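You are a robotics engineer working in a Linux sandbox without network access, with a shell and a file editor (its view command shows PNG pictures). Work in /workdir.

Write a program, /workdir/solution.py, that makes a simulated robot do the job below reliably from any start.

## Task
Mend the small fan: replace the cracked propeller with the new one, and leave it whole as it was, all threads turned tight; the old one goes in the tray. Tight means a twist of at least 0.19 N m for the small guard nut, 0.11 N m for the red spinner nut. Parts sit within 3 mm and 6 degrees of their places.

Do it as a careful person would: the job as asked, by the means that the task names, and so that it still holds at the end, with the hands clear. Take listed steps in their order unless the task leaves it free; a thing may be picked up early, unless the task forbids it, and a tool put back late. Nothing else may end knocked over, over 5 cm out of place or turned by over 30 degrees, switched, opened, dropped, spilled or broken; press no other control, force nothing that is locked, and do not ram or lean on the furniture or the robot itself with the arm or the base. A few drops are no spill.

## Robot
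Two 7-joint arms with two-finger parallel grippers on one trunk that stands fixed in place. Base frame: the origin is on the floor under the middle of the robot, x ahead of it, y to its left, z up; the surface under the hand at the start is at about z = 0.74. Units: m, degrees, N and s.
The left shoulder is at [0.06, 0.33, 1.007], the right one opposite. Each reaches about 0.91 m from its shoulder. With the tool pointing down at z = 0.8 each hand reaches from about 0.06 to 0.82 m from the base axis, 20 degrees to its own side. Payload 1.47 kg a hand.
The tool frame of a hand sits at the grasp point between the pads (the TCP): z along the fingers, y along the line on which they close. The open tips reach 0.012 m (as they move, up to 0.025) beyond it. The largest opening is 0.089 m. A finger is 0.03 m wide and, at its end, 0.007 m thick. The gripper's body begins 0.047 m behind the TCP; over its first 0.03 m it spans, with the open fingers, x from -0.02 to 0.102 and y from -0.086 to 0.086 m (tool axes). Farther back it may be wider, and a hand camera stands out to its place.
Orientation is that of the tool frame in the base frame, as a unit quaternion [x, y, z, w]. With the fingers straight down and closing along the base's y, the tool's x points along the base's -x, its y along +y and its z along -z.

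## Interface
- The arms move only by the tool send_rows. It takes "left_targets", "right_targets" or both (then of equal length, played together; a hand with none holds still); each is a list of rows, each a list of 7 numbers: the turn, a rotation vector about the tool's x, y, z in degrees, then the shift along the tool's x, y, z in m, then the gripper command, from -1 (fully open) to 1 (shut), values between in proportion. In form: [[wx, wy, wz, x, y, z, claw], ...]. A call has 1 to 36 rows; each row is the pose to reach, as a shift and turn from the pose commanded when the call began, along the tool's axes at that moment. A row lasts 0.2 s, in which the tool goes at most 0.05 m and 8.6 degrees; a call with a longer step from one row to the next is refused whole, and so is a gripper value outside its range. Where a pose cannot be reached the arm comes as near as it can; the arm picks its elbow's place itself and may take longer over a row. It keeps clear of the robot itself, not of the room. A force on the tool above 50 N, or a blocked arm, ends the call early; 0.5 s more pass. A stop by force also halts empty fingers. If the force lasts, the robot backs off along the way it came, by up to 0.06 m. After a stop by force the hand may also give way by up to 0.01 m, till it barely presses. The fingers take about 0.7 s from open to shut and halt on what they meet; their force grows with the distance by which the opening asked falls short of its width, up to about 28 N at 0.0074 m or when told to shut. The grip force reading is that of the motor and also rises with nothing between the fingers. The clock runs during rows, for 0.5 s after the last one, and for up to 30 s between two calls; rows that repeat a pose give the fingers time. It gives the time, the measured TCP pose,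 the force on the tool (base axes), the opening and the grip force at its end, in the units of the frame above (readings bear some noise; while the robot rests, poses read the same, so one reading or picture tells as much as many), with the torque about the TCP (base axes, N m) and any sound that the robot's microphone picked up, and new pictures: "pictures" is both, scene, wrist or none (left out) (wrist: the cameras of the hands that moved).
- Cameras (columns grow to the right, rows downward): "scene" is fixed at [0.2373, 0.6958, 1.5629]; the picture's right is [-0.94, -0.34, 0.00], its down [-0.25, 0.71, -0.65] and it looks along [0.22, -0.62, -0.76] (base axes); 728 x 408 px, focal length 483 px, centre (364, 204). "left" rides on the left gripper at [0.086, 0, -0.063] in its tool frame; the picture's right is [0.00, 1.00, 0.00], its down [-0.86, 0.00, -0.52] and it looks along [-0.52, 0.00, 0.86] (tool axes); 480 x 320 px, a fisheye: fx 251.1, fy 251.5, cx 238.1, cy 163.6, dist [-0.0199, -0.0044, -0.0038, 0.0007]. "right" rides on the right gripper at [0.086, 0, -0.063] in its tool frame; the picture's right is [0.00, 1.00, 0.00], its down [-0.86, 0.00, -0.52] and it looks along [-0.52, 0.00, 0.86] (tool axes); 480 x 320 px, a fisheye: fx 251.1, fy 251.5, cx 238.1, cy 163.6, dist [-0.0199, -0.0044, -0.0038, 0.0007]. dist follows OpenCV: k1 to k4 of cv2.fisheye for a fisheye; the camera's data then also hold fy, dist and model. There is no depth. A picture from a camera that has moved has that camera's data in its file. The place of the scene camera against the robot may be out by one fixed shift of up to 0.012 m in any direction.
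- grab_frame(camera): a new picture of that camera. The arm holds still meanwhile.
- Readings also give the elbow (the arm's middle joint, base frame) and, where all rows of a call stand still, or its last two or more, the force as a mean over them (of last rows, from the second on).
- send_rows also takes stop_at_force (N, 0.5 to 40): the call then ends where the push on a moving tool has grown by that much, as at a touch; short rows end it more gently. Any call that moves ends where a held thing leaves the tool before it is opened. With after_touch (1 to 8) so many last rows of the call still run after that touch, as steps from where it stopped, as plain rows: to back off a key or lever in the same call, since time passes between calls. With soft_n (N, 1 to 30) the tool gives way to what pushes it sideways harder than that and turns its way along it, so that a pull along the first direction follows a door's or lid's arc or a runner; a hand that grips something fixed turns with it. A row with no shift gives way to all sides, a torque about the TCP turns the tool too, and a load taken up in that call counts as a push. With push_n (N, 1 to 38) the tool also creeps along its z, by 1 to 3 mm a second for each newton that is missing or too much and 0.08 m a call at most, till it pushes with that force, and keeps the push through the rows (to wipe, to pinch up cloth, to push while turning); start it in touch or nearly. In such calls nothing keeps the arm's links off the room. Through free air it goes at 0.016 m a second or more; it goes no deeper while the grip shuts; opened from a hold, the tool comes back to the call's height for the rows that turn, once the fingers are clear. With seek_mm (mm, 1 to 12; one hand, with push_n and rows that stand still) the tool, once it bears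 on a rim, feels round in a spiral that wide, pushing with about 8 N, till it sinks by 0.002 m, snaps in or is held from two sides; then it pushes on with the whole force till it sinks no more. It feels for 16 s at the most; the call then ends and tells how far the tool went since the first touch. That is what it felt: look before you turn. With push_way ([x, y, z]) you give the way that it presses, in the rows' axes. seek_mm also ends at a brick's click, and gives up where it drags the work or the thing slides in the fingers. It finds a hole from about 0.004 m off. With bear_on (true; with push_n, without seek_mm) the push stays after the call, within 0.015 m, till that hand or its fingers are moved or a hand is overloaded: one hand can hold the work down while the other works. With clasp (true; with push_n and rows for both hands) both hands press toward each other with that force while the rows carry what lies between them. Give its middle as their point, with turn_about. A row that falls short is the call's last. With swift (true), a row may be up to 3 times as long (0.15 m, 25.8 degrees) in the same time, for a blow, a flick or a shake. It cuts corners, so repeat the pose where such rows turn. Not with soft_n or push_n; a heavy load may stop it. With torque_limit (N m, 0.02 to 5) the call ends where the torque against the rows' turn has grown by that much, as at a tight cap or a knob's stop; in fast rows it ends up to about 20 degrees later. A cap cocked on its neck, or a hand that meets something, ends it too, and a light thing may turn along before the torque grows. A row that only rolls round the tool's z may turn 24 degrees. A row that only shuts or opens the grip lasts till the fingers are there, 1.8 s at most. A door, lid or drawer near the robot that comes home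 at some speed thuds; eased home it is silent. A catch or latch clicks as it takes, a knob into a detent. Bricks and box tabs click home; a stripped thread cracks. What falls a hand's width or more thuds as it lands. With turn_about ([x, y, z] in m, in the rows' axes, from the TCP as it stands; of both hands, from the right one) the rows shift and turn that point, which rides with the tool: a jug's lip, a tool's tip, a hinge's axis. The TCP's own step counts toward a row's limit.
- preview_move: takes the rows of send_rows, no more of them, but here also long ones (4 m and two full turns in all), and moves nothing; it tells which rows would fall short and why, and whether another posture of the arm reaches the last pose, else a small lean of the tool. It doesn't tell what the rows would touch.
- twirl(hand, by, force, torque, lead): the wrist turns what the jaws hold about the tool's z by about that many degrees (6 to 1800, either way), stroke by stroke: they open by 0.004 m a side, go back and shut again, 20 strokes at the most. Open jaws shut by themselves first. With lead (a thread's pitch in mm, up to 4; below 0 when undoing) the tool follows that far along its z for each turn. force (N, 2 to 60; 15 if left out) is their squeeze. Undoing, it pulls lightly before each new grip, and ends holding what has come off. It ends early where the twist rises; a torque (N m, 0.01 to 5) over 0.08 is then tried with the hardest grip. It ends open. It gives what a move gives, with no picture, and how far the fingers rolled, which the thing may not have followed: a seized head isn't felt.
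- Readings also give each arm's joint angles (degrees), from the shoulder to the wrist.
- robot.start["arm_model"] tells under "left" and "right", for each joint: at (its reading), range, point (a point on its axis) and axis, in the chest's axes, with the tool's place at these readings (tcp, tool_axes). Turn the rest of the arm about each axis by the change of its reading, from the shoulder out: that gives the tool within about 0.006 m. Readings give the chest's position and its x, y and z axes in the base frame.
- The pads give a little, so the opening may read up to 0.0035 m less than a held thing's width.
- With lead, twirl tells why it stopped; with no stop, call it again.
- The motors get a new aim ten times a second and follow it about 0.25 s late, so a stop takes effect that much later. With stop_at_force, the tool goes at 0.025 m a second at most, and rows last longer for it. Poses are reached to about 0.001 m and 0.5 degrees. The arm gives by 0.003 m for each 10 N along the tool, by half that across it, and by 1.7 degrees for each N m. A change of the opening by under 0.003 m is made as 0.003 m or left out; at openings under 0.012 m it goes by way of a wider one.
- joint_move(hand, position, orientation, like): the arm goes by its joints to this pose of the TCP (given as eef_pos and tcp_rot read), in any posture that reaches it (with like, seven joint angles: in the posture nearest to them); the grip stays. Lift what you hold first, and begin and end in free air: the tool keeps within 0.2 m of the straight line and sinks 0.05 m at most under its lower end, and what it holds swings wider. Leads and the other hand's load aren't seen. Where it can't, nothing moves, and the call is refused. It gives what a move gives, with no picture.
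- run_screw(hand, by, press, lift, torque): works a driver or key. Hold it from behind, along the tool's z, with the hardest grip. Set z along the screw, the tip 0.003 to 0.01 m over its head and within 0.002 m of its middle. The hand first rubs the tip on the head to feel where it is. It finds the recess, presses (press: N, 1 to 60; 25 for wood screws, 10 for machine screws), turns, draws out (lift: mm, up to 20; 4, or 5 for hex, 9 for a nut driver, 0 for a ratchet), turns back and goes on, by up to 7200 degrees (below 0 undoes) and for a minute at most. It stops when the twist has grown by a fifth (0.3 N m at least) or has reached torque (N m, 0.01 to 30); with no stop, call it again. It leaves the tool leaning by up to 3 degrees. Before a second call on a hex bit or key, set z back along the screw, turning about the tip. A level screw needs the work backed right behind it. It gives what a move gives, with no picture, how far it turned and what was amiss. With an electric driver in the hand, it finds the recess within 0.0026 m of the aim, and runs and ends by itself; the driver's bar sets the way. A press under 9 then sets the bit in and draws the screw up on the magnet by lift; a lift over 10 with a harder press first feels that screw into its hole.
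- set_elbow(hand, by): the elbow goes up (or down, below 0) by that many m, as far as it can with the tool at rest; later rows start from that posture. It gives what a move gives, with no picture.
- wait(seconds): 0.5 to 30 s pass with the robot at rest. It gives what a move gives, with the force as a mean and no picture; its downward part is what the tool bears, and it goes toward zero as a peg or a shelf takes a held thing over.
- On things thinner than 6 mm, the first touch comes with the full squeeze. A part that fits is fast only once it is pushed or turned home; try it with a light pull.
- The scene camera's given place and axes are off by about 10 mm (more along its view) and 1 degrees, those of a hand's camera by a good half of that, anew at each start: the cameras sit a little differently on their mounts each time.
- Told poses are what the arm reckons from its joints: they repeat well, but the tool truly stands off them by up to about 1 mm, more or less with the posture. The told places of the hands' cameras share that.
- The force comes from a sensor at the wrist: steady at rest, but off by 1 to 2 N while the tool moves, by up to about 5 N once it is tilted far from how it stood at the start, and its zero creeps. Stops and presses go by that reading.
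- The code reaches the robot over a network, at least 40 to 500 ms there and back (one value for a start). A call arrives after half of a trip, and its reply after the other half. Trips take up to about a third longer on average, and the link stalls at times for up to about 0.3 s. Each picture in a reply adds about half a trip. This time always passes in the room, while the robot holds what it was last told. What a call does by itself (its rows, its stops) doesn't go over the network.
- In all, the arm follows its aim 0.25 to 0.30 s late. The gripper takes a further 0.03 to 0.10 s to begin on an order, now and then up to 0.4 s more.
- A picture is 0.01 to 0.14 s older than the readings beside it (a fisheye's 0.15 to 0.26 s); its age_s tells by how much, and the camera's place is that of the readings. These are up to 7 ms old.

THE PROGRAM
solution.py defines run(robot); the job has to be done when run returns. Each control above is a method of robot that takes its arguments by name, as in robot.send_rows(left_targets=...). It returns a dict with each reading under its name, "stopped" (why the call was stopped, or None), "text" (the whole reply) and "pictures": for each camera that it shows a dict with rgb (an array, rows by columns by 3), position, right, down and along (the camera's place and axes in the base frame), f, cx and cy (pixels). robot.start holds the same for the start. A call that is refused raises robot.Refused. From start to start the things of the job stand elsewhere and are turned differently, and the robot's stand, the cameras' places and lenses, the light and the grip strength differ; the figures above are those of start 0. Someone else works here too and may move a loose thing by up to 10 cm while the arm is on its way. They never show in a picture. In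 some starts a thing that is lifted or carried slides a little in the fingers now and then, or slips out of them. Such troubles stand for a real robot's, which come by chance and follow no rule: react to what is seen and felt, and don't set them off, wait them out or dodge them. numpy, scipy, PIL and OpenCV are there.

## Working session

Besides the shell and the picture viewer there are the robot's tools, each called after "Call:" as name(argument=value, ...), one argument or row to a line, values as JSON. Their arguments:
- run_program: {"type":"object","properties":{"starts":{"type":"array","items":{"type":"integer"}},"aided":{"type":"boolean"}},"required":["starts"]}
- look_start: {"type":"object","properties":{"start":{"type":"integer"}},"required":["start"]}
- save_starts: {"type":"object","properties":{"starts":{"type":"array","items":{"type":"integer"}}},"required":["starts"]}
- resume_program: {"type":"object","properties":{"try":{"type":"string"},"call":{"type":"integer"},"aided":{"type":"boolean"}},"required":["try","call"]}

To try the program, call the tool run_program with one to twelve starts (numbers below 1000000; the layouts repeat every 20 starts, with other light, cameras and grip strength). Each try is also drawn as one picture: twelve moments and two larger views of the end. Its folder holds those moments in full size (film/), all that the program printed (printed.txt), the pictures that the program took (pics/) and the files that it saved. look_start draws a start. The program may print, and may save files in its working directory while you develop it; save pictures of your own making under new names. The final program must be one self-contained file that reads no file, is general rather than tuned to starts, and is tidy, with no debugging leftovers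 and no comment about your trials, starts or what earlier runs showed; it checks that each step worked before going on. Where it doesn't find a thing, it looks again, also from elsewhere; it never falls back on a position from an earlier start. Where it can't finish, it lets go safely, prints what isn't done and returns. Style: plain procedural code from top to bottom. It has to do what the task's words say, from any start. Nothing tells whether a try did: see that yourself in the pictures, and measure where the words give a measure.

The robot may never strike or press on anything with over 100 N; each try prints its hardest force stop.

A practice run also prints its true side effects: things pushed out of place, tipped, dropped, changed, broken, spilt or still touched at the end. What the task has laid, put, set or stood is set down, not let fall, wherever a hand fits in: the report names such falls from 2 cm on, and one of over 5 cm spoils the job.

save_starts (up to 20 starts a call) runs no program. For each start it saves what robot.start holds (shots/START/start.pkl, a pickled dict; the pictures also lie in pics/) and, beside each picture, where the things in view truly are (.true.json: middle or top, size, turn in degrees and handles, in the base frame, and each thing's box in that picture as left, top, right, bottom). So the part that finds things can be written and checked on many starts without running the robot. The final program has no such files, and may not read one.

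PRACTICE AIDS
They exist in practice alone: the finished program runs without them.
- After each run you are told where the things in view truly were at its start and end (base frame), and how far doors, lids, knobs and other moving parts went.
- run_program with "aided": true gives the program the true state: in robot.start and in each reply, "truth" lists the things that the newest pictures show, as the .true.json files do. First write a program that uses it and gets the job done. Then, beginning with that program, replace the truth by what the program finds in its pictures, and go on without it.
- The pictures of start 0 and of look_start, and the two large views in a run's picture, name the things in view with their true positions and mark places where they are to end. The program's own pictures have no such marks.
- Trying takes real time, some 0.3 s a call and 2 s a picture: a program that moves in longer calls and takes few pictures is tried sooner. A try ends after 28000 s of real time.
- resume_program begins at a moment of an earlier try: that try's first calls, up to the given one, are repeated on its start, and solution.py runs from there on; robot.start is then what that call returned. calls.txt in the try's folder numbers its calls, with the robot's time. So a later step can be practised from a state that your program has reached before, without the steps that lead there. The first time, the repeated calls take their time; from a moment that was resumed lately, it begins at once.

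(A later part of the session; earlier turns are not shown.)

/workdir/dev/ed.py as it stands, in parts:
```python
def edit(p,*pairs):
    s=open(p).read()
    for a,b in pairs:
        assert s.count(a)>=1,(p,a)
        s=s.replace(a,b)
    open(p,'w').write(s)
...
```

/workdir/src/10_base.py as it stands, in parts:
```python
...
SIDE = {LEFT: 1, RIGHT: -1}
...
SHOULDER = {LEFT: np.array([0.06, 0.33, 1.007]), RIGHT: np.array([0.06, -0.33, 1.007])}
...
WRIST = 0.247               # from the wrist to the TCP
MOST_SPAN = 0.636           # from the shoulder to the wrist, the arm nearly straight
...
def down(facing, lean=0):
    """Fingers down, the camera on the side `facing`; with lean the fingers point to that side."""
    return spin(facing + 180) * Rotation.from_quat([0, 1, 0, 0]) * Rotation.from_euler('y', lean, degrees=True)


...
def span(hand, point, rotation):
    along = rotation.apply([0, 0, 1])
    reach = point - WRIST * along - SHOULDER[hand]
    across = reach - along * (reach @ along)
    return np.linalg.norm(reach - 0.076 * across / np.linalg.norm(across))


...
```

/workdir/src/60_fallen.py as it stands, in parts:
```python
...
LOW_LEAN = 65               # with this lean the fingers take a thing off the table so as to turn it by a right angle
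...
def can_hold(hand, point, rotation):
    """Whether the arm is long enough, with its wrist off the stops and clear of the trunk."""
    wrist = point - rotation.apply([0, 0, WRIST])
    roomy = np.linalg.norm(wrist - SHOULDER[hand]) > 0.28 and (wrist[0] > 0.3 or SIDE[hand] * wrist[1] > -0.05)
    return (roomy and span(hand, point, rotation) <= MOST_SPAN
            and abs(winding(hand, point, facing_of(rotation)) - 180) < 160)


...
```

```bash
cd /workdir && cat src/50_locate.py src/80_run.py
```

```text
# ---------------------------------------------------------------- looking for things

# Places for a view of the table from high up: an offset from the fan and a facing.
STATIONS = {LEFT: (([0.03, 0.38, 0.40], 0), ([-0.03, 0.38, 0.38], -90), ([-0.03, 0.42, 0.38], 90)),
            RIGHT: (([0.05, -0.30, 0.36], 0), ([-0.10, -0.30, 0.34], 170), ([0.0, -0.15, 0.36], 90),
                    ([0.0, -0.38, 0.38], -90))}


def survey(hand, order=None):
    """Pictures of the table on the hand's side, from one station after another."""
    if state['opening'][hand] or reading(hand, 'opening') < 0.003:
        set_fingers(hand, FULL_OPENING)
    for number in order or range(len(STATIONS[hand])):
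        offset, facing = STATIONS[hand][number]
        reach(hand, state['fan'][hand] + offset, down(facing))
        yield look(hand)


def locate_block(hand):
    """The holes of the pin block, from left to right."""
    fan = state['fan'][hand]
    for picture in survey(hand, (1, 2, 3, 0)):
        holes = find_block(picture, fan + [-0.12, -0.2, 0])
        if holes is not None:
            facing = best_facing(hand, holes[1], bearing(holes[2] - holes[0]) + np.array([0, 180]))
            picture = view_from(hand, holes[1], down(facing), [0.02, 0, 0.09])
            holes = [find_round(picture, HOLE_MARK, hole, 0.008) for hole in holes]
            if all(hole is not None for hole in holes):
                return sorted(holes, key=lambda hole: -hole[1])
    raise Trouble('the pin block was not found')


def locate_tray(hand):
    for picture in survey(hand):
        tray = find_tray(picture, state['fan'][hand] + [0, -0.28, 0])
        if tray is not None:
            return tray
    raise Trouble('the tray was not found')


def locate_new_propeller(hand):
    """The top of the new propeller's hub and the direction of its blades."""
    fan = state['fan'][hand]
    for picture in survey(hand):
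        hub = find_propeller(picture, fan + [0, 0.3, 0], 0.36)
        if hub is not None:
            facing = best_facing(hand, hub + up(0.2), bearing(hub - fan) + np.array([-40, 0, 40]))
            picture = view_from(hand, hub, down(facing), [-0.02, 0, 0.21])
            hub = find_propeller(picture, hub, 0.16)
            hub = None if hub is None else find_round(picture, BORE_MARK, hub, 0.03)
            if hub is not None:
                return hub, blade_turn(picture, 'green', hub)
    raise Trouble('the new propeller was not found')


def locate_guard(hand):
    """The badge of the front guard on the table and the direction of its tabs."""
    around = state['at'][GUARD['name']]
    tops = grid(around, 0.2, 0.003)
    for picture in views_round(hand, around):
        scores = badge_scores(picture, tops)
        if scores.max() > 0.15:
            rotation = down(state['lugs'][0] + 300)
            top, picture = sight(hand, BADGE_MARK, best_cell(tops, scores), rotation, [-0.01, 0, 0.14], 0.02)
            if top is not None:
                return top, tab_turn(picture, top)
    raise Trouble('the front guard was not found')


def locate_spinner(hand):
    around = state['at'][SPINNER['name']]
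    for picture in views_round(hand, around):
        top = find_round(picture, SPINNER_MARK, around, 0.14)
        if top is not None:
            return top
    raise Trouble('the spinner nut was not found')


def spot_for_guard(hand):
    """The free place on the table with most room for the guard's rim and tabs."""
    fan = state['fan'][hand]
    cells = grid(fan + [0, 0.38, 0.008], 0.39, 0.004)
    space = np.minimum(room(list(survey(hand)), cells), gap_to_fan(cells))
    gaps = [space - GUARD_RADIUS]
    for angle in state['lugs']:
        tab = np.round(-0.131 * unit(angle)[:2] / 0.004).astype(int)
        gaps.append(np.roll(space, tab, (0, 1)) - 0.009)
    gap = np.where(apart(cells, SHOULDER[hand]) < 0.64, np.min(gaps, 0), -1)
    return level(best_cell(cells, np.minimum(gap, 0.04) - 0.03 * apart(cells, fan)), fan[2])


def spot_for_spinner(hand):
    fan = state['fan'][hand]
    cells = grid(fan + [0, -0.25, 0.008], 0.3, 0.004)
    space = np.minimum(room(list(survey(hand, (0, 1))), cells), apart(cells, state['holes'][1]) - 0.05)
    score = np.minimum(space, 0.06) + np.minimum(gap_to_fan(cells), 0.1) - 0.1 * apart(cells, fan + [-0.15, 0, 0])
    return level(best_cell(cells, score), fan[2])


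def within_tray(points):
    """How far points lie inside the tray's wall; outside it is below zero."""
    middle, turn, half = state['tray']
    return np.minimum(half[0] - np.abs((points - middle) @ unit(turn)),
                      half[1] - np.abs((points - middle) @ unit(turn + 90))) - 0.002


def spot_in_tray(hand):
    """Where the hub goes and which way the camera and a blade face, with most room for blades and hand."""
    middle = state['tray'][0] + up(TRAY_FLOOR)
    hubs = grid(middle, 0.024, 0.004).reshape(-1, 1, 3)
    best = -1, None, None
    for facing in np.arange(0, 360, 5.0):
        if abs(winding(hand, middle, facing) - 180) > 155:
            continue
        lobes = hubs + 0.043 * unit(facing + THIRDS)
        gaps = np.minimum(np.minimum(within_tray(lobes) - 0.002, gap_to_fan(lobes)).min(1) - 0.055,
                          gap_to_fan(hubs + hand_outline(np.zeros(3), facing)).min(1))
        if gaps.max() > best[0]:
            best = gaps.max(), hubs[gaps.argmax(), 0], facing
    return best[1:]


# ---------------------------------------------------------------- the job

def get_bearings():
    hand = work_with(RIGHT)
    views = calibrate(hand, find_fan(hand))
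    state['lugs'] = pin_bearings(views, state['fan'][hand])
    state['holes'] = locate_block(hand)
    calibrate(work_with(LEFT), state['fan'][RIGHT] + up(BADGE_TOP))
    state['pins'] = [plan_pin(angle, hole) for angle, hole in zip(state['lugs'], state['holes'])]


def seat_guard(hand, rotation):
    """Lower the held guard onto the fan, turned a little to and fro until its tabs drop into the lugs, and let go."""
    seat = state['fan'][hand] + up(BADGE_TOP)
    carry(hand, GUARD, seat + up(0.025), rotation, 0.268)
    for turn in 1.2 * np.array([0, 1, 2, 3, -1, -2, -3, 4, 5, -4, -5, 0]):
        turned = spin(turn) * rotation
        aim = seat - turned.apply(state['held'])
        move(hand, aim + up(0.018), rotation=turned, hold=1)
        lower(hand, aim, 0.005, force=4)
        if place(hand)[2] < aim[2] + 0.003:
            break
    let_go(hand, GUARD)


def take_guard_off():
    hand = work_with(LEFT)
    state['spot'] = spot_for_guard(hand)
    facing = state['lugs'][0] + 300
    take(hand, GUARD, state['fan'][hand] + up(BADGE_TOP), facing)
    shift(hand, up(0.015), step=0.004)
    if not set_down(hand, GUARD, state['spot'], down(facing), 0.268):
        seat_guard(hand, down(facing))
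        raise Trouble('something was in the way of the front guard')


def take_spinner_off(height=None):
    """Unscrew the spinner nut and stand it on the table; `height` is that of its top if it is not down on the hub."""
    hand = work_with(RIGHT)
    fan = state['fan'][hand]
    spot = spot_for_spinner(hand)
    take(hand, SPINNER, level(fan, height or fan[2] + SPINNER_FOOT + SPINNER_HEIGHT), facing_at(hand, fan, 180))
    unscrew(hand)
    shift(hand, up(0.015), step=0.005)
    for _ in range(3):
        if set_down(hand, SPINNER, spot, down(best_facing(hand, spot, np.arange(0, 360, 15))), 0.215):
            return
        spot = spot_for_spinner(hand)
    raise Trouble('there is no room for the spinner nut')


def take_old_propeller_off():
    hand = work_with(RIGHT)
    fan = state['fan'][hand]
    state['tray'] = locate_tray(hand)
    foot, facing = spot_in_tray(hand)
    hub = fan + up(HUB_FOOT + HUB_HEIGHT)
    state['blades'] = blade_turn(view_from(hand, hub, down(facing_at(hand, fan, 100)), [0, 0, 0.14]), 'red', hub)
    take(hand, OLD_PROPELLER, hub, best_facing(hand, hub, state['blades'] + THIRDS))
    shift(hand, up(0.05), step=0.006)
    if not set_down(hand, OLD_PROPELLER, foot, down(facing), 0.235):
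        let_go(hand, OLD_PROPELLER)
        raise Slipped('the cracked propeller did not go down into the tray')


def check_tray():
    """Make sure that the old propeller lies flat on the tray's floor."""
    hand = work_with(RIGHT)
    hub = state['at'][OLD_PROPELLER['name']]
    state['tray'] = locate_tray(hand)
    rotation = down(bearing(hub - state['fan'][hand]))
    reach(hand, hub, rotation)
    top, _ = sight(hand, BORE_MARK, hub, rotation, [0.02, 0, 0.1], 0.015)
    if top is None or within_tray(top) < 0.075 or abs(feel_height(hand, top) - hub[2]) > 0.003:
        raise Slipped('the cracked propeller does not lie flat in the tray')


def discard_old_propeller():
    if OLD_PROPELLER['name'] not in state['at']:
        attempt(take_old_propeller_off, recover_old_propeller)
    attempt(check_tray, recover_old_propeller, again=True)


def tighten_guard_nut():
    hand = work_with(RIGHT)
    fan = state['fan'][hand]
    take(hand, GUARD_NUT, fan + up(GUARD_NUT_TOP), facing_at(hand, fan, 150))
    tighten(hand, GUARD_NUT)
    let_go(hand, GUARD_NUT, 0.09)


def fit_new_propeller():
    if state['fitted']:
        return
    hand = work_with(LEFT)
    fan = state['fan'][hand]
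    hub, turn = locate_new_propeller(hand)
    state['at'][NEW_PROPELLER['name']] = hub
    facing = best_facing(hand, hub, turn + np.arange(0, 360, 60))
    pick(hand, NEW_PROPELLER, hub, facing)
    lift(hand, NEW_PROPELLER)
    seat = fan + up(HUB_FOOT + HUB_HEIGHT)
    rotation = down(best_facing(hand, seat, facing + state['blades'] - turn + THIRDS))
    mouth = fan + up(SHAFT_TOP + HUB_HEIGHT)
    carry(hand, NEW_PROPELLER, mouth + up(0.02), rotation, 0.235)
    feel_into(hand, mouth - rotation.apply(state['held']), 0.006)
    touch(hand, place(hand)[2] - 0.048, force=6, step=0.0025)
    let_go(hand, NEW_PROPELLER, 0.05)
    state['fitted'] = hub_seated(hand)
    if not state['fitted']:
        raise Slipped('the new propeller is not down on its seat')


def fit_spinner():
    attempt(fit_new_propeller, recover_new_propeller, again=True)
    hand = work_with(RIGHT)
    fan = state['fan'][hand]
    top = locate_spinner(hand)
    pick(hand, SPINNER, top, best_facing(hand, top, np.arange(0, 360, 15)))
    lift(hand, SPINNER)
    rotation = down(facing_at(hand, fan, 150))
    mouth = fan + up(SHAFT_TOP + SPINNER_HEIGHT)
    carry(hand, SPINNER, mouth + up(0.018), rotation, 0.215)
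    feel_into(hand, mouth - rotation.apply(state['held']), 0.0035)
    tighten(hand, SPINNER)
    let_go(hand, SPINNER)
    top = fan + up(SPINNER_FOOT + SPINNER_HEIGHT)
    proud = feel_height(hand, top) - top[2]
    print('done: spinner proud by', proud)
    if abs(proud) > 0.0015:
        raise Slipped('the spinner nut is not down on the hub')


def fit_guard():
    hand = work_with(LEFT)
    seat = state['fan'][hand] + up(BADGE_TOP)
    top, turn = locate_guard(hand)
    lug = np.mean([wrap(bearing(pin['home'] - state['fan'][pin['hand']]) - pin['angle']) for pin in state['pins']])
    lug += state['lugs'][0]
    turn = wrap(turn - lug, 120)
    pick(hand, GUARD, top, lug + turn + 300)
    rotation = down(facing_of(attitude(hand)) - turn)
    lift(hand, GUARD)
    for tries_left in (2, 1, 0):
        seat_guard(hand, rotation)
        height = feel_height(hand, seat)
        print('done: guard proud by', height - seat[2])
        if height < seat[2] + 0.0008:
            return
        with suppress(Trouble):
            if tries_left:
                pick(hand, GUARD, level(seat, height), facing_of(rotation))
                continue
        raise Slipped('the front guard is not down in its seat')


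def attempt(step, recover=None, again=False):
    """Do a step, anew after any trouble.

    A thing that slips away, or is missed time after time, is recovered; with `again` the step is then redone.
    """
    action = step
    for number in range(10):
        try:
            action()
            if action is step or not again:
                return
            action = step
        except Missing:
            raise
        except Trouble as trouble:
            print(f'{trouble}; trying again')
            if recover and (isinstance(trouble, Slipped) or (action is step and number >= 2)):
                state['lost'], action = place(state['hand']), recover
            with suppress(Trouble):
                put_back(state['hand'])
    raise Trouble('too many tries have failed')


def park_pins():
    """Stand the pins in the block. One that gets lost may lie under the new propeller and is looked for later."""
    for pin in state['pins']:
        try:
            attempt(partial(park_pin, pin), partial(recover_pin, pin))
        except Missing:
            if 'grip' not in pin:
                raise
            pin['lost'] = state['lost']


def fit_pins():
    for pin in sorted(state['pins'][::-1], key=lambda pin: 'lost' in pin):
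        recover = partial(recover_pin, pin)
        if 'lost' in pin:
            state['lost'] = pin['lost']
            attempt(recover, recover)
        attempt(partial(fit_pin, pin), recover, again=True)


def run(robot):
    state.clear()
    state.update(robot=robot, now=robot.start, hand=RIGHT, table=NOMINAL_TABLE, fan={}, at={}, failed=[], fitted=False,
                 opening={LEFT: FULL_OPENING, RIGHT: FULL_OPENING}, mount={LEFT: np.zeros(6), RIGHT: np.zeros(6)},
                 gains={LEFT: np.ones(3), RIGHT: np.ones(3)})
    steps = [
        ('find the fan and the pin block', partial(attempt, get_bearings)),
        ('draw the guard pins', park_pins),
        ('take the front guard off', partial(attempt, take_guard_off, recover_guard)),
        ('take the spinner nut off', partial(attempt, take_spinner_off, recover_spinner)),
        ('lay the cracked propeller in the tray', discard_old_propeller),
        ('tighten the guard nut', partial(attempt, tighten_guard_nut)),
        ('fit the new propeller', partial(attempt, fit_new_propeller, recover_new_propeller, again=True)),
        ('fit and tighten the spinner nut', partial(attempt, fit_spinner, recover_spinner, again=True)),
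        ('fit the front guard', partial(attempt, fit_guard, recover_guard, again=True)),
        ('press the guard pins home', fit_pins),
    ]
    try:
        while steps:
            steps[0][1]()
            steps.pop(0)
        print('The fan is mended.')
    except (Trouble, robot.Refused) as trouble:
        print(f"Stopped: {trouble}. Not done: {'; '.join(name for name, _ in steps)}.")
    for action, hand in ((put_back, state['hand']), (rest, state['hand']), (rest, RIGHT), (rest, LEFT)):
        with suppress(Trouble, robot.Refused):
            action(hand)
```

```bash
cd /workdir && cat src/60_fallen.py
```

```text
# ---------------------------------------------------------------- things that have fallen

LOW_LEAN = 65               # with this lean the fingers take a thing off the table so as to turn it by a right angle
TURNING = 0.13              # height at which the hand turns a small thing
RIM_DROOP = 14              # the guard tilts by this much in a grip on its rim


def patch_votes(picture, thing, cells):
    """How strongly the picture shows, at each cell, a patch of the thing's colour that is short in all directions."""
    measure, least, most, usual = thing['patch']
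    image = picture[measure]
    long = []
    for way in unit(np.arange(0, 180, 11.25))[:, :2] * (most // 2):
        line = cv2.line(np.zeros((most, most), np.uint8), np.int32(np.round(most // 2 - way)).tolist(),
                        np.int32(np.round(most // 2 + way)).tolist(), 1)
        long.append(cv2.morphologyEx(image, cv2.MORPH_OPEN, line))
    disc = cv2.getStructuringElement(cv2.MORPH_ELLIPSE, (least, least))
    patches = cv2.morphologyEx(image - np.max(long, 0), cv2.MORPH_OPEN, disc)
    patches = cv2.GaussianBlur(patches, (0, 0), max(1.3, least / 2.5))
    ground = cv2.blur(np.float32(picture[thing['ground'][0]] > thing['ground'][1]), (most, most))
    patches *= np.minimum(ground / 0.6, 1) ** 2 / usual
    return np.nan_to_num(sample(dict(picture, patches=patches), 'patches', cells)).astype(np.float32)


def search(*looks, decoys=(), middle=None):
    """Where a thing is that the hand has just lost: the place on which pictures from several sides agree.

    It may have several `looks`, and may lie round another `middle` than where it was lost. Nothing counts under
    or within the radius of the `decoys`, which are given as top and radius.
    """
    state['tray'] = locate_tray(work_with(RIGHT))
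    around = level(state['lost'], state['table'])
    hand = work_with(min(SHOULDER, key=lambda hand: apart(around, SHOULDER[hand])))
    area = grid(around if middle is None else middle, looks[0]['roll'], 0.003)
    layers = [np.stack([area + up(height) for height in np.arange(*thing['heights'], 0.005)]) for thing in looks]
    cells = np.concatenate(layers)
    possible = cells[..., 1] < state['fan'][hand][1] + 0.62
    for top, radius in decoys:
        possible &= (apart(cells, top) > radius) | (cells[..., 2] > top[2] + 0.04)
    votes = []
    for side, needed in ((None, 0.75), (hand, 0.72), (OTHER[hand], 0.66)):
        for picture in survey(work_with(side)) if side else views_round(hand, around):
            votes.append(np.concatenate([patch_votes(picture, thing, layer) for thing, layer in zip(looks, layers)]))
        ranked = np.sort(votes, 0)
        agreed = possible * (ranked[-3] + 0.2 * ranked[-5:].sum(0))
        print('done: search', looks[0]['name'], agreed.max(), best_cell(cells, agreed))
        if agreed.max() > needed:
            return best_cell(cells, agreed)
    raise Missing(f"the fallen {looks[0]['name']} was not found")


def hand_points(opening):
    """Points on the fingers, the gripper's body and its camera, in the tool's frame."""
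    fingers = [(x, opening / 2 + y, z) for x in np.linspace(-FINGER_HALF, FINGER_HALF, 5)
               for y, z in ((0, TIP), (0.007, TIP), (0.012, 0.015), (0.015, -0.005))]
    body = [(x, y, z) for x in (-0.033, 0.033) for y in (0.015, 0.052) for z in np.arange(-0.05, -0.2, -0.02)]
    half = np.array([*fingers, *body, (0, opening / 2 + 0.048, -0.045), (-0.056, 0.015, -0.085),
                     (-0.056, 0.015, -0.12), (0.095, 0.015, -0.06), (0.11, 0.015, -0.08)])
    return np.r_[half, half * [1, -1, 1]]


def clearance(points):
    """How far points stay from the fan, the tray's wall and the block."""
    height = points[..., 2] - state['table']
    return np.min([np.max([gap_to_fan(points), 0.08 - height, height - BADGE_TOP], 0),
                   np.maximum(np.abs(within_tray(points)) - 0.004, height - TRAY_RIM),
                   np.maximum(apart(points[..., None, :], state['holes']).min(-1) - 0.02, height - 0.03)], 0)


def can_hold(hand, point, rotation):
    """Whether the arm is long enough, with its wrist off the stops and clear of the trunk."""
    wrist = point - rotation.apply([0, 0, WRIST])
    roomy = np.linalg.norm(wrist - SHOULDER[hand]) > 0.28 and (wrist[0] > 0.3 or SIDE[hand] * wrist[1] > -0.05)
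    return (roomy and span(hand, point, rotation) <= MOST_SPAN
            and abs(winding(hand, point, facing_of(rotation)) - 180) < 160)


def plan_grab(thing, grips):
    """Of these grips (hand, TCP, rotation, drawback) the one with most room; ways that have failed come last."""
    body = hand_points(thing['opening'] + 0.016)
    best = -0.018, None
    for hand, goal, rotation, drawback in grips:
        if not can_hold(hand, goal, rotation):
            continue
        back = -rotation.apply([0, 0, 0.07])
        way = goal + np.array([0 * back, back / 2, back, back + up(0.04), back + up(0.08)])
        score = min(clearance(way[:, None] + rotation.apply(body)).min(), 0.012) if goal[2] < state['table'] + 0.095 else 0
        score -= drawback + 0.00001 * abs(winding(hand, goal, facing_of(rotation)) - 180)
        score -= 0.01 * sum(abs(wrap(facing_of(rotation) - failed, 180)) < 35 for failed in state['failed'])
        if score > best[0]:
            best = score, (hand, goal, rotation)
    if best[1] is None:
        raise Trouble(f"the fingers cannot get at the fallen {thing['name']}")
    print('done: grab', best[0], best[1][0], facing_of(best[1][2]), best[1][2].apply([0, 0, 1]))
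    return best[1]


def grips_on_small(point):
    """Ways to take a pin or the spinner nut with the fingertips."""
    ways = (0, 0), (0, -0.009), (0, 0.009), (-28, 0), (25, 0), (LOW_LEAN, 0)
    for hand, facing, (lean, slide) in product((RIGHT, LEFT), range(0, 360, 15), ways):
        rotation = down(facing, lean)
        goal = point - rotation.apply([slide - 0.009 * np.sin(np.radians(lean)), 0, TIP - 0.006])
        if lean < LOW_LEAN or 30 <= abs(wrap(facing - outward(hand, goal))) <= 100:
            yield hand, goal, rotation, 0.00006 * abs(lean) + 0.2 * abs(slide) + 0.004 * (hand == LEFT)


def grips_on_flat(hand, thing, top, tilt, facings, leans=(0,)):
    """Ways to take a guard or propeller by its middle when it lies with this tilt."""
    for facing, lean in product(facings, leans):
        rotation = tilt * down(facing, lean)
        goal = top + tilt.apply(up(thing['above'] - TIP + 0.0001 * abs(lean))) - rotation.apply([0, 0, TIP])
        yield hand, goal, within_reach(hand, goal, rotation), 0.0002 * abs(lean)


def grab(thing, point, grips):
    """Grip a fallen thing in the best of these ways and lift it."""
    hand, goal, rotation = plan_grab(thing, grips)
    back = -rotation.apply([0, 0, 0.07])
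    set_fingers(work_with(hand), thing['opening'] + 0.016)
    reach(hand, goal + back, down(facing_of(rotation)))
    move(hand, goal + back + up(0.08), rotation=rotation)
    if not shift(hand, goal + back - place(hand), step=0.005, stop_at_force=4):
        if shift(hand, goal - place(hand), step=0.003, stop_at_force=3):
            shift(hand, up(0.0015))
    if np.linalg.norm(place(hand) - goal) > 0.011 or not 0.004 < set_fingers(hand, 0) < thing['width'] + 0.014:
        state['failed'].append(facing_of(rotation))
        set_fingers(hand, thing['opening'] + 0.016)
        shift(hand, back, up(0.08))
        raise Trouble(f"the fingers did not get the fallen {thing['name']}")
    state['failed'].clear()
    note_held(hand, point)
    lift(hand, thing, back if thing in (PIN, SPINNER) else back / 2)


def lay(hand, thing, point, rotation, height=None):
    """Put the held thing down, however it is held, with the noted place on it over the point."""
    goal = point - rotation.apply(state['held'])
    height = height or CLEAR + 0.4 * thing['radius']
    move(hand, level(place(hand), max(place(hand)[2], state['table'] + height)))
    travel(hand, level(goal, state['table'] + height), rotation, height, step=0.03, hold=0)
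    move(hand, goal + up(0.03 + 0.3 * thing['radius']), rotation=rotation, step=0.03, hold=1)
    if reading(hand, 'opening') < 0.003:
        raise Slipped(f"the {thing['name']} slipped out")
    touch(hand, goal[2] - 0.02, 6 if thing in (OLD_PROPELLER, NEW_PROPELLER) else 3, step=0.003)
    let_go(hand, dict(thing, opening=reading(hand, 'opening') + 0.014), 0.06)
    state['lost'] = state['at'][thing['name']] = point


def spot_for_turning():
    """A free place for the right hand to turn a small thing, and the way its fingers point when they lie low."""
    hand = work_with(RIGHT)
    fan = state['fan'][hand]
    state['tray'] = locate_tray(hand)
    cells = grid(fan + [0.05, -0.3, 0.008], 0.3, 0.004)
    space = room(list(survey(hand)), cells)[::4, ::4]
    spots = cells[::4, ::4]
    usable = (apart(spots, SHOULDER[hand]) > 0.27) & (apart(spots, SHOULDER[hand]) < 0.62)
    usable &= (space > 0.025) & (gap_to_fan(spots) > 0.07) & (within_tray(spots) < 0)
    best = -np.inf, None
    for spot, free in zip(spots[usable], space[usable]):
        for facing in outward(hand, spot) + np.array([-90, -60, -35, 35, 60, 90]):
            body = np.concatenate([down(facing, lean).apply(hand_points(0.04)) for lean in (LOW_LEAN, 0, LOW_LEAN - 90)])
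            score = min(clearance(spot + up(0.018) + body).min(), 0.04) + min(free, 0.09)
            if score > best[0] and can_hold(hand, spot, down(facing, LOW_LEAN)):
                best = score, (spot, facing)
    if best[1] is None:
        raise Trouble('there is no room to turn a fallen thing')
    print('done: turning spot', best[0], best[1][0] - fan, best[1][1])
    return best[1]


def lie_of(hand, thing, spot, facing):
    """Look straight down on a small thing: the picture, its middle and the direction of its axis (None if upright)."""
    picture = view_from(hand, spot, down(facing), [0.07, 0, 0.1])
    cells = grid(spot, 0.07, 0.0005)
    values = np.where(within_tray(cells) < -0.02, sample(picture, thing['patch'][0], cells), np.nan)
    plain, most = np.nanpercentile(values, [50, 99.6])
    points = cells[largest_patch(values > 0.4 * plain + 0.6 * most)]
    if most - plain < 0.42 * thing['patch'][3] or len(points) < 500:
        raise Trouble(f"the {thing['name']} is not where it was put")
    middle = points.mean(0)
    spreads, axes = np.linalg.eigh(np.cov(points[:, :2].T))
    print('done: lie', len(points), most - plain, np.sqrt(spreads), middle)
    if spreads[1] < 1.22 ** 2 * spreads[0]:
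        return picture, middle, None
    if thing is SPINNER:
        return picture, middle, facing + wrap(bearing(axes[:, 0]) - facing, 180)
    axis = bearing(axes[:, 1] * np.sum(((points - middle)[:, :2] @ axes[:, 1]) ** 3))
    return picture, middle - 0.0033 * unit(axis), axis


def grip_small(hand, thing, middle, rotation, offset):
    """Come down beside a small thing until the fingertips are just off the table; True if they then grip it."""
    goal = level(middle, state['table']) + offset
    set_fingers(hand, thing['opening'] + 0.006)
    move(hand, level(goal, state['table'] + TURNING))
    move(hand, place(hand), rotation=rotation)
    move(hand, goal + up(0.035), rotation=rotation, hold=1)
    lower(hand, goal, 0.004)
    shift(hand, up(0.0015))
    if place(hand)[2] > goal[2] + 0.006 or abs(set_fingers(hand, 0) - thing['width']) > 0.004:
        let_go(hand, thing, 0.08)
        return False
    note_held(hand, middle)
    shift(hand, up(0.04))
    return True


def turn_small(thing, spot, facing):
    """Lay the held pin or spinner nut on the spot and turn it by right angles until its right end is up.

    The spinner nut then stands on the table; a pin is left in the right hand, which leans by LOW_LEAN - 90.
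    """
    hand = state['hand']
    if hand == LEFT:
        lay(hand, thing, state['fan'][hand] + [-0.175, -0.09, 0.008], down(180))
        raise Trouble(f"the {thing['name']} was passed to the other hand")
    lay(hand, thing, spot, down(facing))
    for _ in range(10):
        picture, middle, axis = lie_of(hand, thing, spot, facing)
        top = level(middle, state['table'] + SPINNER_HEIGHT)
        if thing is SPINNER and axis is None and find_round(picture, HOLE_MARK, top, 0.005) is None:
            state['at'][thing['name']] = top
            return
        ahead = facing if axis is None else axis
        if abs(wrap(ahead - facing)) > 15:
            across = best_facing(hand, middle, (ahead, ahead + 180))
            if grip_small(hand, thing, middle, down(across), up(TIP)):
                lay(hand, thing, spot, down(across + facing - ahead), TURNING)
        elif grip_small(hand, thing, middle, down(ahead, LOW_LEAN), up(0.0245) - 0.018 * unit(ahead)):
            if thing is PIN and axis is not None:
                state['held'] -= attitude(hand).inv().apply(PIN_HEAD / 2 * unit(ahead))
                return
            lay(hand, thing, spot, down(facing, LOW_LEAN - 90), TURNING)
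    raise Trouble(f"the {thing['name']} could not be turned upright")


def uncover_spinner():
    """Take off the propeller under which the spinner nut may have come to lie; False if none is on the shaft."""
    lost = state['lost']
    if OLD_PROPELLER['name'] not in state['at']:
        discard_old_propeller()
    elif state['fitted']:
        state['fitted'] = False
        attempt(partial(lay_new_propeller_back, state['fan'][LEFT] + up(HUB_FOOT + HUB_HEIGHT)), recover_new_propeller)
    else:
        return False
    state['lost'] = lost
    return True


def recover_spinner():
    """Stand the spinner nut on the table, wherever it has come to rest."""
    fan = state['fan'][RIGHT]
    try:
        point = search(SPINNER)
    except Missing:
        if not uncover_spinner():
            raise
        point = search(SPINNER)
    if apart(point, fan) < 0.008 and point[2] > fan[2] + SPINNER_FOOT:
        hand = work_with(RIGHT)
        reach(hand, point, down(facing_at(hand, fan, 180)))
        return take_spinner_off(feel_height(hand, level(fan, fan[2] + SHAFT_TOP + SPINNER_HEIGHT), 0.018))
    if apart(point, fan) < GUARD_RADIUS and 0.08 < point[2] - fan[2] < SPINNER_FOOT and uncover_spinner():
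        point = search(SPINNER)
    spot, facing = spot_for_turning()
    grab(SPINNER, point, grips_on_small(point))
    turn_small(SPINNER, spot, facing)


def upright_pin(hand, mouth, rotation):
    """From two views, the top of a pin that stands upright in the hole with this mouth, or None."""
    top = mouth + up(PIN_HEAD + 0.005)
    set_fingers(hand, 0.06)
    reach(hand, top, rotation)
    sights = []
    for offset in ([0.06, 0, 0.09], [-0.015, 0, 0.065], [0.02, 0.055, 0.09], [0.02, -0.055, 0.09]):
        picture = view_from(hand, top, rotation, offset)
        seen = find_round(picture, PIN_MARK, top, 0.01)
        if seen is not None:
            ray = camera(picture)[0] - seen
            sights.append((seen, ray / ray[2]))
        if len(sights) == 2:
            break
    else:
        return None
    (first, steep), (second, flat) = sights
    top = first + steep * ((second - first) @ (steep - flat)) / np.sum((steep - flat) ** 2)
    near = unit(bearing(flat))
    wall, beyond = sample(picture, 'black', top + np.array([PIN_RADIUS * near - up(PIN_HEAD / 2), -0.0103 * near]))
    print('done: upright pin', top - mouth, wall, beyond)
    return top if beyond < wall - 0.7 and apart(top, mouth) < 0.004 else None


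def take_off_lug(pin):
    """Close the fingers just over the pin's lug, where it may lie askew in its hole; True if they lift it."""
    hand, rotation = work_with(pin['hand']), down(pin['angle'], pin['lean'])
    set_fingers(hand, 0.04)
    reach(hand, pin['grip'], rotation)
    move(hand, pin['grip'] + up(0.025), rotation=rotation)
    if lower(hand, pin['grip'] + up(0.001)):
        shift(hand, up(0.002))
    if not 0.004 < set_fingers(hand, 0) < 0.026:
        let_go(hand, dict(PIN, opening=0.04))
        return False
    note_held(hand, pin['home'] - up(PIN_HEAD / 2))
    shift(hand, up(0.036), step=0.004)
    return True


def recover_pin(pin):
    """Stand a pin that has slipped out in its hole of the block."""
    hand, at_lug = work_with(pin['hand']), apart(state['lost'], pin['home']) < 0.08
    if at_lug:
        top = upright_pin(hand, pin['home'] - up(PIN_HEAD), down(pin['angle'], pin['lean']))
        if top is not None:
            return park_pin(pin, top)
    if apart(state['lost'], pin['hole']) < 0.08:
        top = upright_pin(hand, pin['hole'], pin['way'][-1][1])
        if top is not None and top[2] < pin['hole'][2] + PIN_HEAD + 0.004:
            return
        if top is not None:
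            return stand_pin(take_from_block(pin, top), pin, pin['way'][-1][1], 1.0)
    spot, facing = spot_for_turning()
    if not (at_lug and 'grip' in pin and take_off_lug(pin)):
        point = search(PIN, decoys=[(other['hole'], 0.017) for other in state['pins'] if other is not pin])
        grab(PIN, point, grips_on_small(point))
    turn_small(PIN, spot, facing)
    row = bearing(state['holes'][2] - state['holes'][0])
    rotations = [down(row + turn, LOW_LEAN - 90) for turn in (90, 270, 60, 120, 240, 300)]
    over = pin['hole'] + up(0.03)

    def room_for_hand(rotation):
        body = over + rotation.apply(hand_points(0.03)[20:] - state['held'])
        return can_hold(RIGHT, over, rotation), round(min(0.015, clearance(body[body[:, 2] > over[2] + 0.015]).min()), 3)

    rotation = max(rotations, key=room_for_hand)
    move(RIGHT, level(place(RIGHT), state['table'] + 0.15), rotation=down(facing_of(attitude(RIGHT))))
    carry(RIGHT, PIN, pin['hole'] + up(0.1), rotation, 0.2)
    stand_pin(RIGHT, pin, rotation, 0.3)


def guard_pose(pictures, badge):
    """The fallen guard's tilt, by the best fit to its bright rim, and the direction of its tabs before that tilt."""
    tilts = grid(np.zeros(3), 66, 1.5)
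    tilts = Rotation.from_rotvec(tilts[apart(tilts, 0) < 66], degrees=True)
    rings = np.array([0.119, 0.133])[:, None, None] * unit(np.arange(0, 360, 8)) - up(0.0575)
    rings = badge + np.einsum('nij,rkj->rnki', tilts.as_matrix(), rings)
    scores = 0
    for picture in pictures:
        ridges = cv2.morphologyEx(picture['white'], cv2.MORPH_TOPHAT, np.ones((9, 9), np.uint8)).clip(0, 0.45)
        ridges = cv2.GaussianBlur(cv2.dilate(ridges, np.ones((3, 3))), (0, 0), 1.5)
        rim, beyond = sample(dict(picture, ridges=ridges), 'ridges', rings)
        scores += np.nansum(rim - beyond, 1)
    tilt = tilts[scores.argmax()]
    tabs = badge + tilt.apply(0.13 * unit(np.arange(360)) - up(BADGE_TOP - TAB_TOP))
    white = np.array([sample(picture, 'white', tabs) for picture in pictures])
    white = np.nansum((white - np.maximum(np.roll(white, 10, 1), np.roll(white, -10, 1))).clip(-0.2, 0.4), 0)
    return tilt, sum(np.roll(white, by) for by in range(-3, 4)).reshape(3, -1).sum(0).argmax()


def take_by_rim(hand, boss):
    """Grip the overturned guard's rim on the near side, between two tabs, and lift it."""
    off = boss - state['fan'][hand]
    set_fingers(work_with(hand), 0.055)
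    for angle in (180, 155, 205, 130):
        rotation = down(angle + 90)
        goal = level(boss + 0.117 * unit(angle), state['table'] + GUARD['height'] + TIP - 0.018)
        if not can_hold(hand, goal, rotation) or clearance(goal + rotation.apply(hand_points(0.055))).min() < 0:
            continue
        reach(hand, goal, rotation)
        move(hand, goal + up(0.05), rotation=rotation)
        if not lower(hand, goal, step=0.003) and 0.004 < set_fingers(hand, 0) < 0.013:
            note_held(hand, goal)
            out = max(0, 0.15 + GUARD['radius'] - apart(off, 0)) * unit(bearing(off))
            return shift(hand, up(0.04), out + [-0.03, 0, 0.02], step=0.008)
        let_go(hand, dict(GUARD, opening=0.055), 0.08)
    raise Trouble('the fingers did not get the rim of the overturned front guard')


def turn_guard_over(boss):
    """Pass the overturned guard from the left hand, by its rim, to the right one, by its boss, and lay it on the fan."""
    take_by_rim(LEFT, boss)
    meet = np.array([0.40, 0.06, state['table'] + 0.46])
    move(LEFT, level(place(LEFT), meet[2] - 0.1), meet, rotation=down(RIM_DROOP - 90), step=0.03)
    move(LEFT, meet, rotation=down(RIM_DROOP - 90, 90), hold=2)
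    badge, rotation = meet + [0.118, -0.066, 0], down(90, 90)
    set_fingers(RIGHT, 0.07)
    reach(RIGHT, badge - [0, 0.25, 0], down(90))
    move(RIGHT, badge - rotation.apply([0.05, 0, 0.1]), rotation=rotation, hold=2)
    picture, upright = look(RIGHT), down(90) * rotation.inv()
    picture.update(position=upright.apply(picture['position']), axes=upright.as_matrix() @ picture['axes'])
    badge = find_round(picture, BADGE_MARK, upright.apply(badge), 0.04)
    if badge is not None:
        move(RIGHT, upright.inv().apply(badge) - rotation.apply([0, 0, 0.05]), hold=1)
        shift(RIGHT, rotation.apply([0, 0, 0.06]), step=0.002, stop_at_force=2)
    if badge is None or abs(set_fingers(RIGHT, 0) - GUARD['width']) > 0.003:
        set_fingers(RIGHT, 0.07)
        shift(RIGHT, [0, -0.1, 0])
        rest(RIGHT)
        raise Trouble('the right hand did not get the front guard')
    set_fingers(LEFT, 0.04)
    shift(LEFT, attitude(LEFT).apply([0, 0, -0.12]))
    state.update(held=up(GUARD['above']), taken=(state['fan'][RIGHT] + up(BADGE_TOP + GUARD['above']), down(90)))
    move(work_with(RIGHT), place(RIGHT), rotation=down(90))
    lay(RIGHT, GUARD, state['fan'][RIGHT] + up(BADGE_TOP), down(90))


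def recover_guard():
    """Lay the front guard on its spot, by way of the fan if it is overturned or the spot is no longer free."""
    fan, rotation = state['fan'][LEFT], down(state['lugs'][0] + 300)
    for _ in range(3):
        badge = search(GUARD, OVERTURNED_GUARD, decoys=[(fan + up(HUB_FOOT), 0.112)], middle=fan + [0, 0.25, 0])
        if badge[2] < fan[2] + OVERTURNED_GUARD['heights'][1]:
            turn_guard_over(badge)
            continue
        if apart(badge, fan) < 0.03:
            state['spot'] = spot_for_guard(work_with(LEFT))
        tilt, tabs = guard_pose(list(views_round(work_with(LEFT), badge)), badge)
        grab(GUARD, badge, grips_on_flat(LEFT, GUARD, badge, tilt, tabs + 300 + THIRDS))
        if set_down(LEFT, GUARD, state['spot'], rotation, HIGH):
            return
        lay(LEFT, GUARD, fan + up(BADGE_TOP), rotation)
    raise Trouble('there is no room for the front guard')


def move_propeller(hand, thing, hub, goal, turns):
    """Fetch a propeller and lay it with its hub at the goal and a blade in one of these directions.

    One that stands high beside the fan leans against it.
    """
    rotation = down(facing_at(work_with(hand), hub, 100))
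    reach(hand, hub, rotation)
    picture = view_from(hand, hub, rotation, [0, 0, 0.17])
    ring = hub + 0.013 * unit(np.arange(0, 360, 10))
    unlike = sum(np.abs(picture[measure] - np.nanmedian(sample(picture, measure, ring))) for measure in ('green', 'warm'))
    turn = blade_turn(dict(picture, like=-unlike.clip(0.1, 0.4)), 'like', hub)
    off, slant = hub - state['fan'][hand], np.hypot(HUB_HEIGHT, 0.88 * thing['radius'])
    lean = np.degrees(np.arcsin(min(off[2] / slant, 0.97)) - np.arcsin(HUB_HEIGHT / slant))
    tilt = Rotation.from_rotvec(unit(bearing(off) + 90) * lean * (apart(off, 0) > 0.1 and lean > 18), degrees=True)
    grab(thing, hub, grips_on_flat(hand, thing, hub, tilt, turn + np.arange(0, 360, 60), (0, -25)))
    square = spin(-turn) * tilt.inv() * attitude(hand)
    facing = best_facing(hand, goal, facing_of(square) + turns)
    lay(hand, thing, goal, spin(facing - facing_of(square)) * square)


def back_on_shaft(hand):
    """Whether the propeller that was lost over the shaft has slid right down on it."""
    fan = state['fan'][hand]
    if apart(state['lost'], fan) > 0.02:
        return False
    reach(work_with(hand), fan, down(facing_at(hand, fan, 180)))
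    return hub_seated(hand)


def recover_old_propeller():
    if back_on_shaft(RIGHT):
        return take_old_propeller_off()
    hub = search(OLD_PROPELLER, decoys=[(hole, 0.035) for hole in state['holes']])
    foot, facing = spot_in_tray(RIGHT)
    move_propeller(RIGHT, OLD_PROPELLER, hub, foot + up(HUB_HEIGHT), facing + THIRDS)


def lay_new_propeller_back(hub):
    move_propeller(LEFT, NEW_PROPELLER, hub, state['at'][NEW_PROPELLER['name']], np.arange(0, 360, 15))


def recover_new_propeller():
    """Lay the new propeller back where it was, unless it has fallen into its seat or flat on the open table."""
    state['fitted'] = back_on_shaft(LEFT)
    if not state['fitted']:
        hub = search(NEW_PROPELLER)
        if hub[2] > state['table'] + HUB_HEIGHT + 0.006 or apart(hub, state['fan'][LEFT]) < 0.2:
            lay_new_propeller_back(hub)
```

```bash
cd /workdir && cat dev/x11.py && cat dev/build.sh && cat src/90_dev.py && cat dev/ed.py && cat dev/lg.sh
```

```text
# ---- practice harness: drops things at chosen places
_inj = dict(rng=None, cond=None, done=set())
def draw(step, here):
    rng = _inj['rng']; fan = state['fan'][RIGHT]; lo, hi = DROPS[step]; d = rng.uniform(lo, hi)
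    if step == 'park_pin': return lambda p: (p[2] - here[2] > .036 + d if d < 0 else apart(p, here) > d)
    if step == 'fit_pin':
        pin = min(state['pins'], key=lambda pin: apart(pin['hole'], here))
        return lambda p: apart(p, pin['home']) < max(d, 0) + .014 and p[2] - fan[2] < .2015 + min(d, 0)
    if step.startswith('take'): return lambda p: (p[2] - here[2] > .045 + d if d < 0 else apart(p, fan) > d)
    return lambda p: apart(p, fan) < max(d, .002)
def inject(k, where):
    parts = [p for p in where.split('/') if p not in ('park_pins', 'fit_pins', 'discard_old_propeller')]
    if parts[0] not in DROPS: return False
    key = [a for a in k if a.endswith('_targets')][0]; hand = key[:-8]; rows = k[key]
    if _inj['rng'] is None: _inj['rng'] = np.random.default_rng(int(state['fan'][RIGHT][0] * 1e8))
    if 'set_fingers' in parts: _inj['cond'] = None; return False
    if not (rows[0][6] > .99 and 0.005 < reading(hand, 'opening')) or 'stop_at_force' in k or 'withstands' in parts: return False
    if _inj['cond'] is None:
        tag = parts[0], (int(np.argmin([min(apart(pin['hole'], place(hand)), apart(pin['home'], place(hand))) for pin in state['pins']])) if 'pin' in parts[0].split('_') else 0)
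        _inj['tag'] = tag; _inj['cond'] = draw(parts[0], place(hand))
    if _inj['tag'] in _inj['done']: return False
    fine = [(i, f) for i in range(len(rows)) for f in (.25, .5, .75, 1)]
    for i, f in fine:
        a = np.array(rows[i - 1]) if i else np.r_[np.zeros(6), rows[0][6]]; row = a + (np.array(rows[i]) - a) * f
        if _inj['cond'](place(hand) + attitude(hand).apply(row[3:6])): break
    else: return False
    _inj['done'].add(_inj['tag'])
    row[6] = 1 - 2 * (float(reading(hand, 'opening')) + 0.012) / FULL_OPENING
    k[key] = ([list(r) for r in rows[:i]] + [row.tolist()])[:36]
    return True
_search = search
def search(thing, *a, **k):
    log('LOST', thing['name'], state['lost'] - state['fan'][RIGHT])
    seen = []
    def look_(hand, _look=look):
        p = _look(hand); seen.extend(state['truth'] or []); return p
    old = look; globals()['look'] = look_
    try: p = _search(thing, *a, **k)
    except Missing as e: p = None
    finally: globals()['look'] = old
    name = {'pin': 'guard pin'}.get(thing['name'], thing['name'])
    T = [t for t in seen if name in t['name'] and (thing is not PIN or t['tilt'] > 20 or (abs(t['centre'][2] - .757) > .002 and abs(t['centre'][2] - .876) > .002))]
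    if not T and p is not None: log('SEARCH no truth', p); return p
    if not T: raise Missing('not in view')
    t = T[-1]; c = np.array(t['centre']); top = c + up({'front guard': .03, 'pin': 0, 'spinner nut': 0}.get(thing['name'], .017))
    log('SEARCH', thing['name'], 'true', c - level(state['fan'][RIGHT], .74), 'tilt', t['tilt'], 'err', None if p is None else p - top)
    if p is None: raise Missing('not found')
    return p

def begin(robot):
    state.clear()
    state.update(robot=robot, now=robot.start, hand=RIGHT, table=NOMINAL_TABLE, fan={}, at={}, failed=[], fitted=False,
                 opening={LEFT: FULL_OPENING, RIGHT: FULL_OPENING}, mount={LEFT: np.zeros(6), RIGHT: np.zeros(6)}, gains={LEFT: np.ones(3), RIGHT: np.ones(3)})
    get_bearings()

DROPS = dict(take_spinner_off=(-.01, .125), take_old_propeller_off=(-.02, .17), fit_new_propeller=(-.02, .19), fit_spinner=(-.02, .125))
#!/bin/bash
# build.sh final | dev [experiment]
cd /workdir
if [ "$1" = final ]; then cat src/[1-8]*.py > solution.py
else cat src/[1-8]*.py ${2:+dev/$2.py} src/90_dev.py > solution.py; fi
python -m py_compile solution.py && wc -l solution.py


# ======================= dev wrapper =======================
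import pickle, sys, builtins, traceback, time as _time
_real_run = globals().get('experiment', None) or run
_LOG = open('log.txt', 'w')
def log(*a):
    _LOG.write(' '.join(str(np.round(x, 4).tolist()) if isinstance(x, (np.ndarray, float, np.floating)) else str(x) for x in a) + '\n'); _LOG.flush()
def print(*a):
    log('PRINT t=%s' % state.get('now', {}).get('time'), *a)
    if not str(a[0]).startswith('done:'): builtins.print(*a)
def _stack():
    out = []; f = sys._getframe(2)
    while f and f.f_code.co_name not in ('run', 'experiment'):
        if f.f_code.co_name not in ('send', 'follow', 'call', '<listcomp>', 'attempt', '<genexpr>'): out.append(f.f_code.co_name)
        f = f.f_back
    return '/'.join(out[::-1])
class _Proxy:
    def __init__(s, r): s.r = r; s.start = r.start; s.Refused = r.Refused; s.n = 0; s.k = 0
    def __getattr__(s, name):
        def call(**k):
            s.k += 1
            where = _stack()
            slip = name == 'send_rows' and 'inject' in globals() and inject(k, where)
            r = getattr(s.r, name)(**k)
            if slip:
                s.r.wait(seconds=2); r = dict(r); r['text'] += '\nINJECTED: the held thing left the tool'
            if name == 'grab_frame':
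                cam = k['camera']; s.n += 1
                pic = dict(r['pictures'][cam])
                pickle.dump(dict(pic=pic, hand=cam, truth=r.get('truth'), where=where, mount=state.get('mount'), gains=state.get('gains'), fan=state.get('fan'), lost=state.get('lost'), spot=state.get('spot'), at=state.get('at'), pins=state.get('pins'), blades=state.get('blades'), holes=state.get('holes'), lugs=state.get('lugs'), tray=state.get('tray'), table=state['table'],
                                 r={a: b for a, b in state.get('now', {}).items() if a not in ('pictures', 'truth', 'arm_model')}), open('p%03d.pkl' % s.n, 'wb'))
                state['truth'] = r.get('truth')
                log('#%d pic p%03d %s %s' % (s.k, s.n, cam, where))
                return r
            h = k.get('hand') or ('left' if 'left_targets' in k else 'right' if 'right_targets' in k else state.get('last_hand', 'left'))
            state['last_hand'] = h
            extra = [l.replace("the force on the tool changed by as much as was asked; the commanded pose now lies on the row's line, as far along as the tool got", 'TOUCH')[:170] for l in r['text'].split('\n') if not l.startswith(('time', 'left_', 'right_', 'chest', 'left joints', 'right joints', 'stops so far'))]
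            q = Rotation.from_quat(r[h + '_tcp_rot']); z = q.apply([0, 0, 1])
            log('#%d t%.1f %s %s %s' % (s.k, r['time'], h[0].upper(), where, '' if name == 'send_rows' else name), 'p', np.array(r[h + '_eef_pos']), 'fac %.1f tilt %.1f' % (wrap(facing_of(q)), np.degrees(np.arccos(min(1, -z[2])))), 'F', r[h + '_wrist_force'], 'Tz', r[h + '_torque'][2], 'w', r[h + '_opening'], 'J %d %d %d %d' % tuple(np.array(r[h + '_joint angles'])[[0, 1, 2, 6]]), extra or '')
            return r
        return call
def run(robot):
    try:
        _real_run(_Proxy(robot))
    except Exception as e:
        log(traceback.format_exc()); builtins.print('CRASH', repr(e)[:200])

def edit(p,*pairs):
    s=open(p).read()
    for a,b in pairs:
        assert s.count(a)>=1,(p,a)
        s=s.replace(a,b)
    open(p,'w').write(s)
def between(p,a,b,new):
    s=open(p).read(); i=s.index(a); j=s.index(b,i) if b else len(s)
    open(p,'w').write(s[:i]+new+s[j:])
#!/bin/bash
# lg.sh RUN from to [width]: compact log
awk -v a=$2 -v b=$3 '/^#/{n=substr($1,2)+0} n>=a&&n<=b' /workdir/runs/$1/log.txt | sed -e 's/travel\/move/tm/; s/\/shift//; s/\/<genexpr>//; s/stopped in row \([0-9]*\) ([a-z]* hand): /r\1 /; s/, / /g; s/0\.\([0-9][0-9][0-9]\)/.\1/g; s/  / /g; s/ J [-0-9]* [-0-9]* [-0-9]* [-0-9]*//; s/ t[0-9.]* / /; s/set_fingers/sf/' | cut -c1-${4:-200}
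```

```bash
cd /workdir && cat > /tmp/e1.py <<'EOF'
import sys; sys.path.insert(0,'dev')
from ed import *
edit('src/60_fallen.py',
("""    wrist = point - rotation.apply([0, 0, WRIST])
    roomy = np.linalg.norm(wrist - SHOULDER[hand]) > 0.28 and (wrist[0] > 0.3 or SIDE[hand] * wrist[1] > -0.05)
    return (roomy and span(hand, point, rotation) <= MOST_SPAN
""","""    wrist = point - rotation.apply([0, 0, WRIST])
    return ((wrist[0] > 0.3 or SIDE[hand] * wrist[1] > -0.05) and span(hand, point, rotation) <= MOST_SPAN
"""),
("""            if score > best[0] and can_hold(hand, spot, down(facing, LOW_LEAN)):
""","""            wrist = spot - down(facing, LOW_LEAN).apply([0, 0, WRIST])
            if score > best[0] and np.abs(wrist[:2]).max() > 0.3 and can_hold(hand, spot, down(facing, LOW_LEAN)):
"""))
EOF
python /tmp/e1.py && dev/build.sh dev x11
```

```text
1895 solution.py
```

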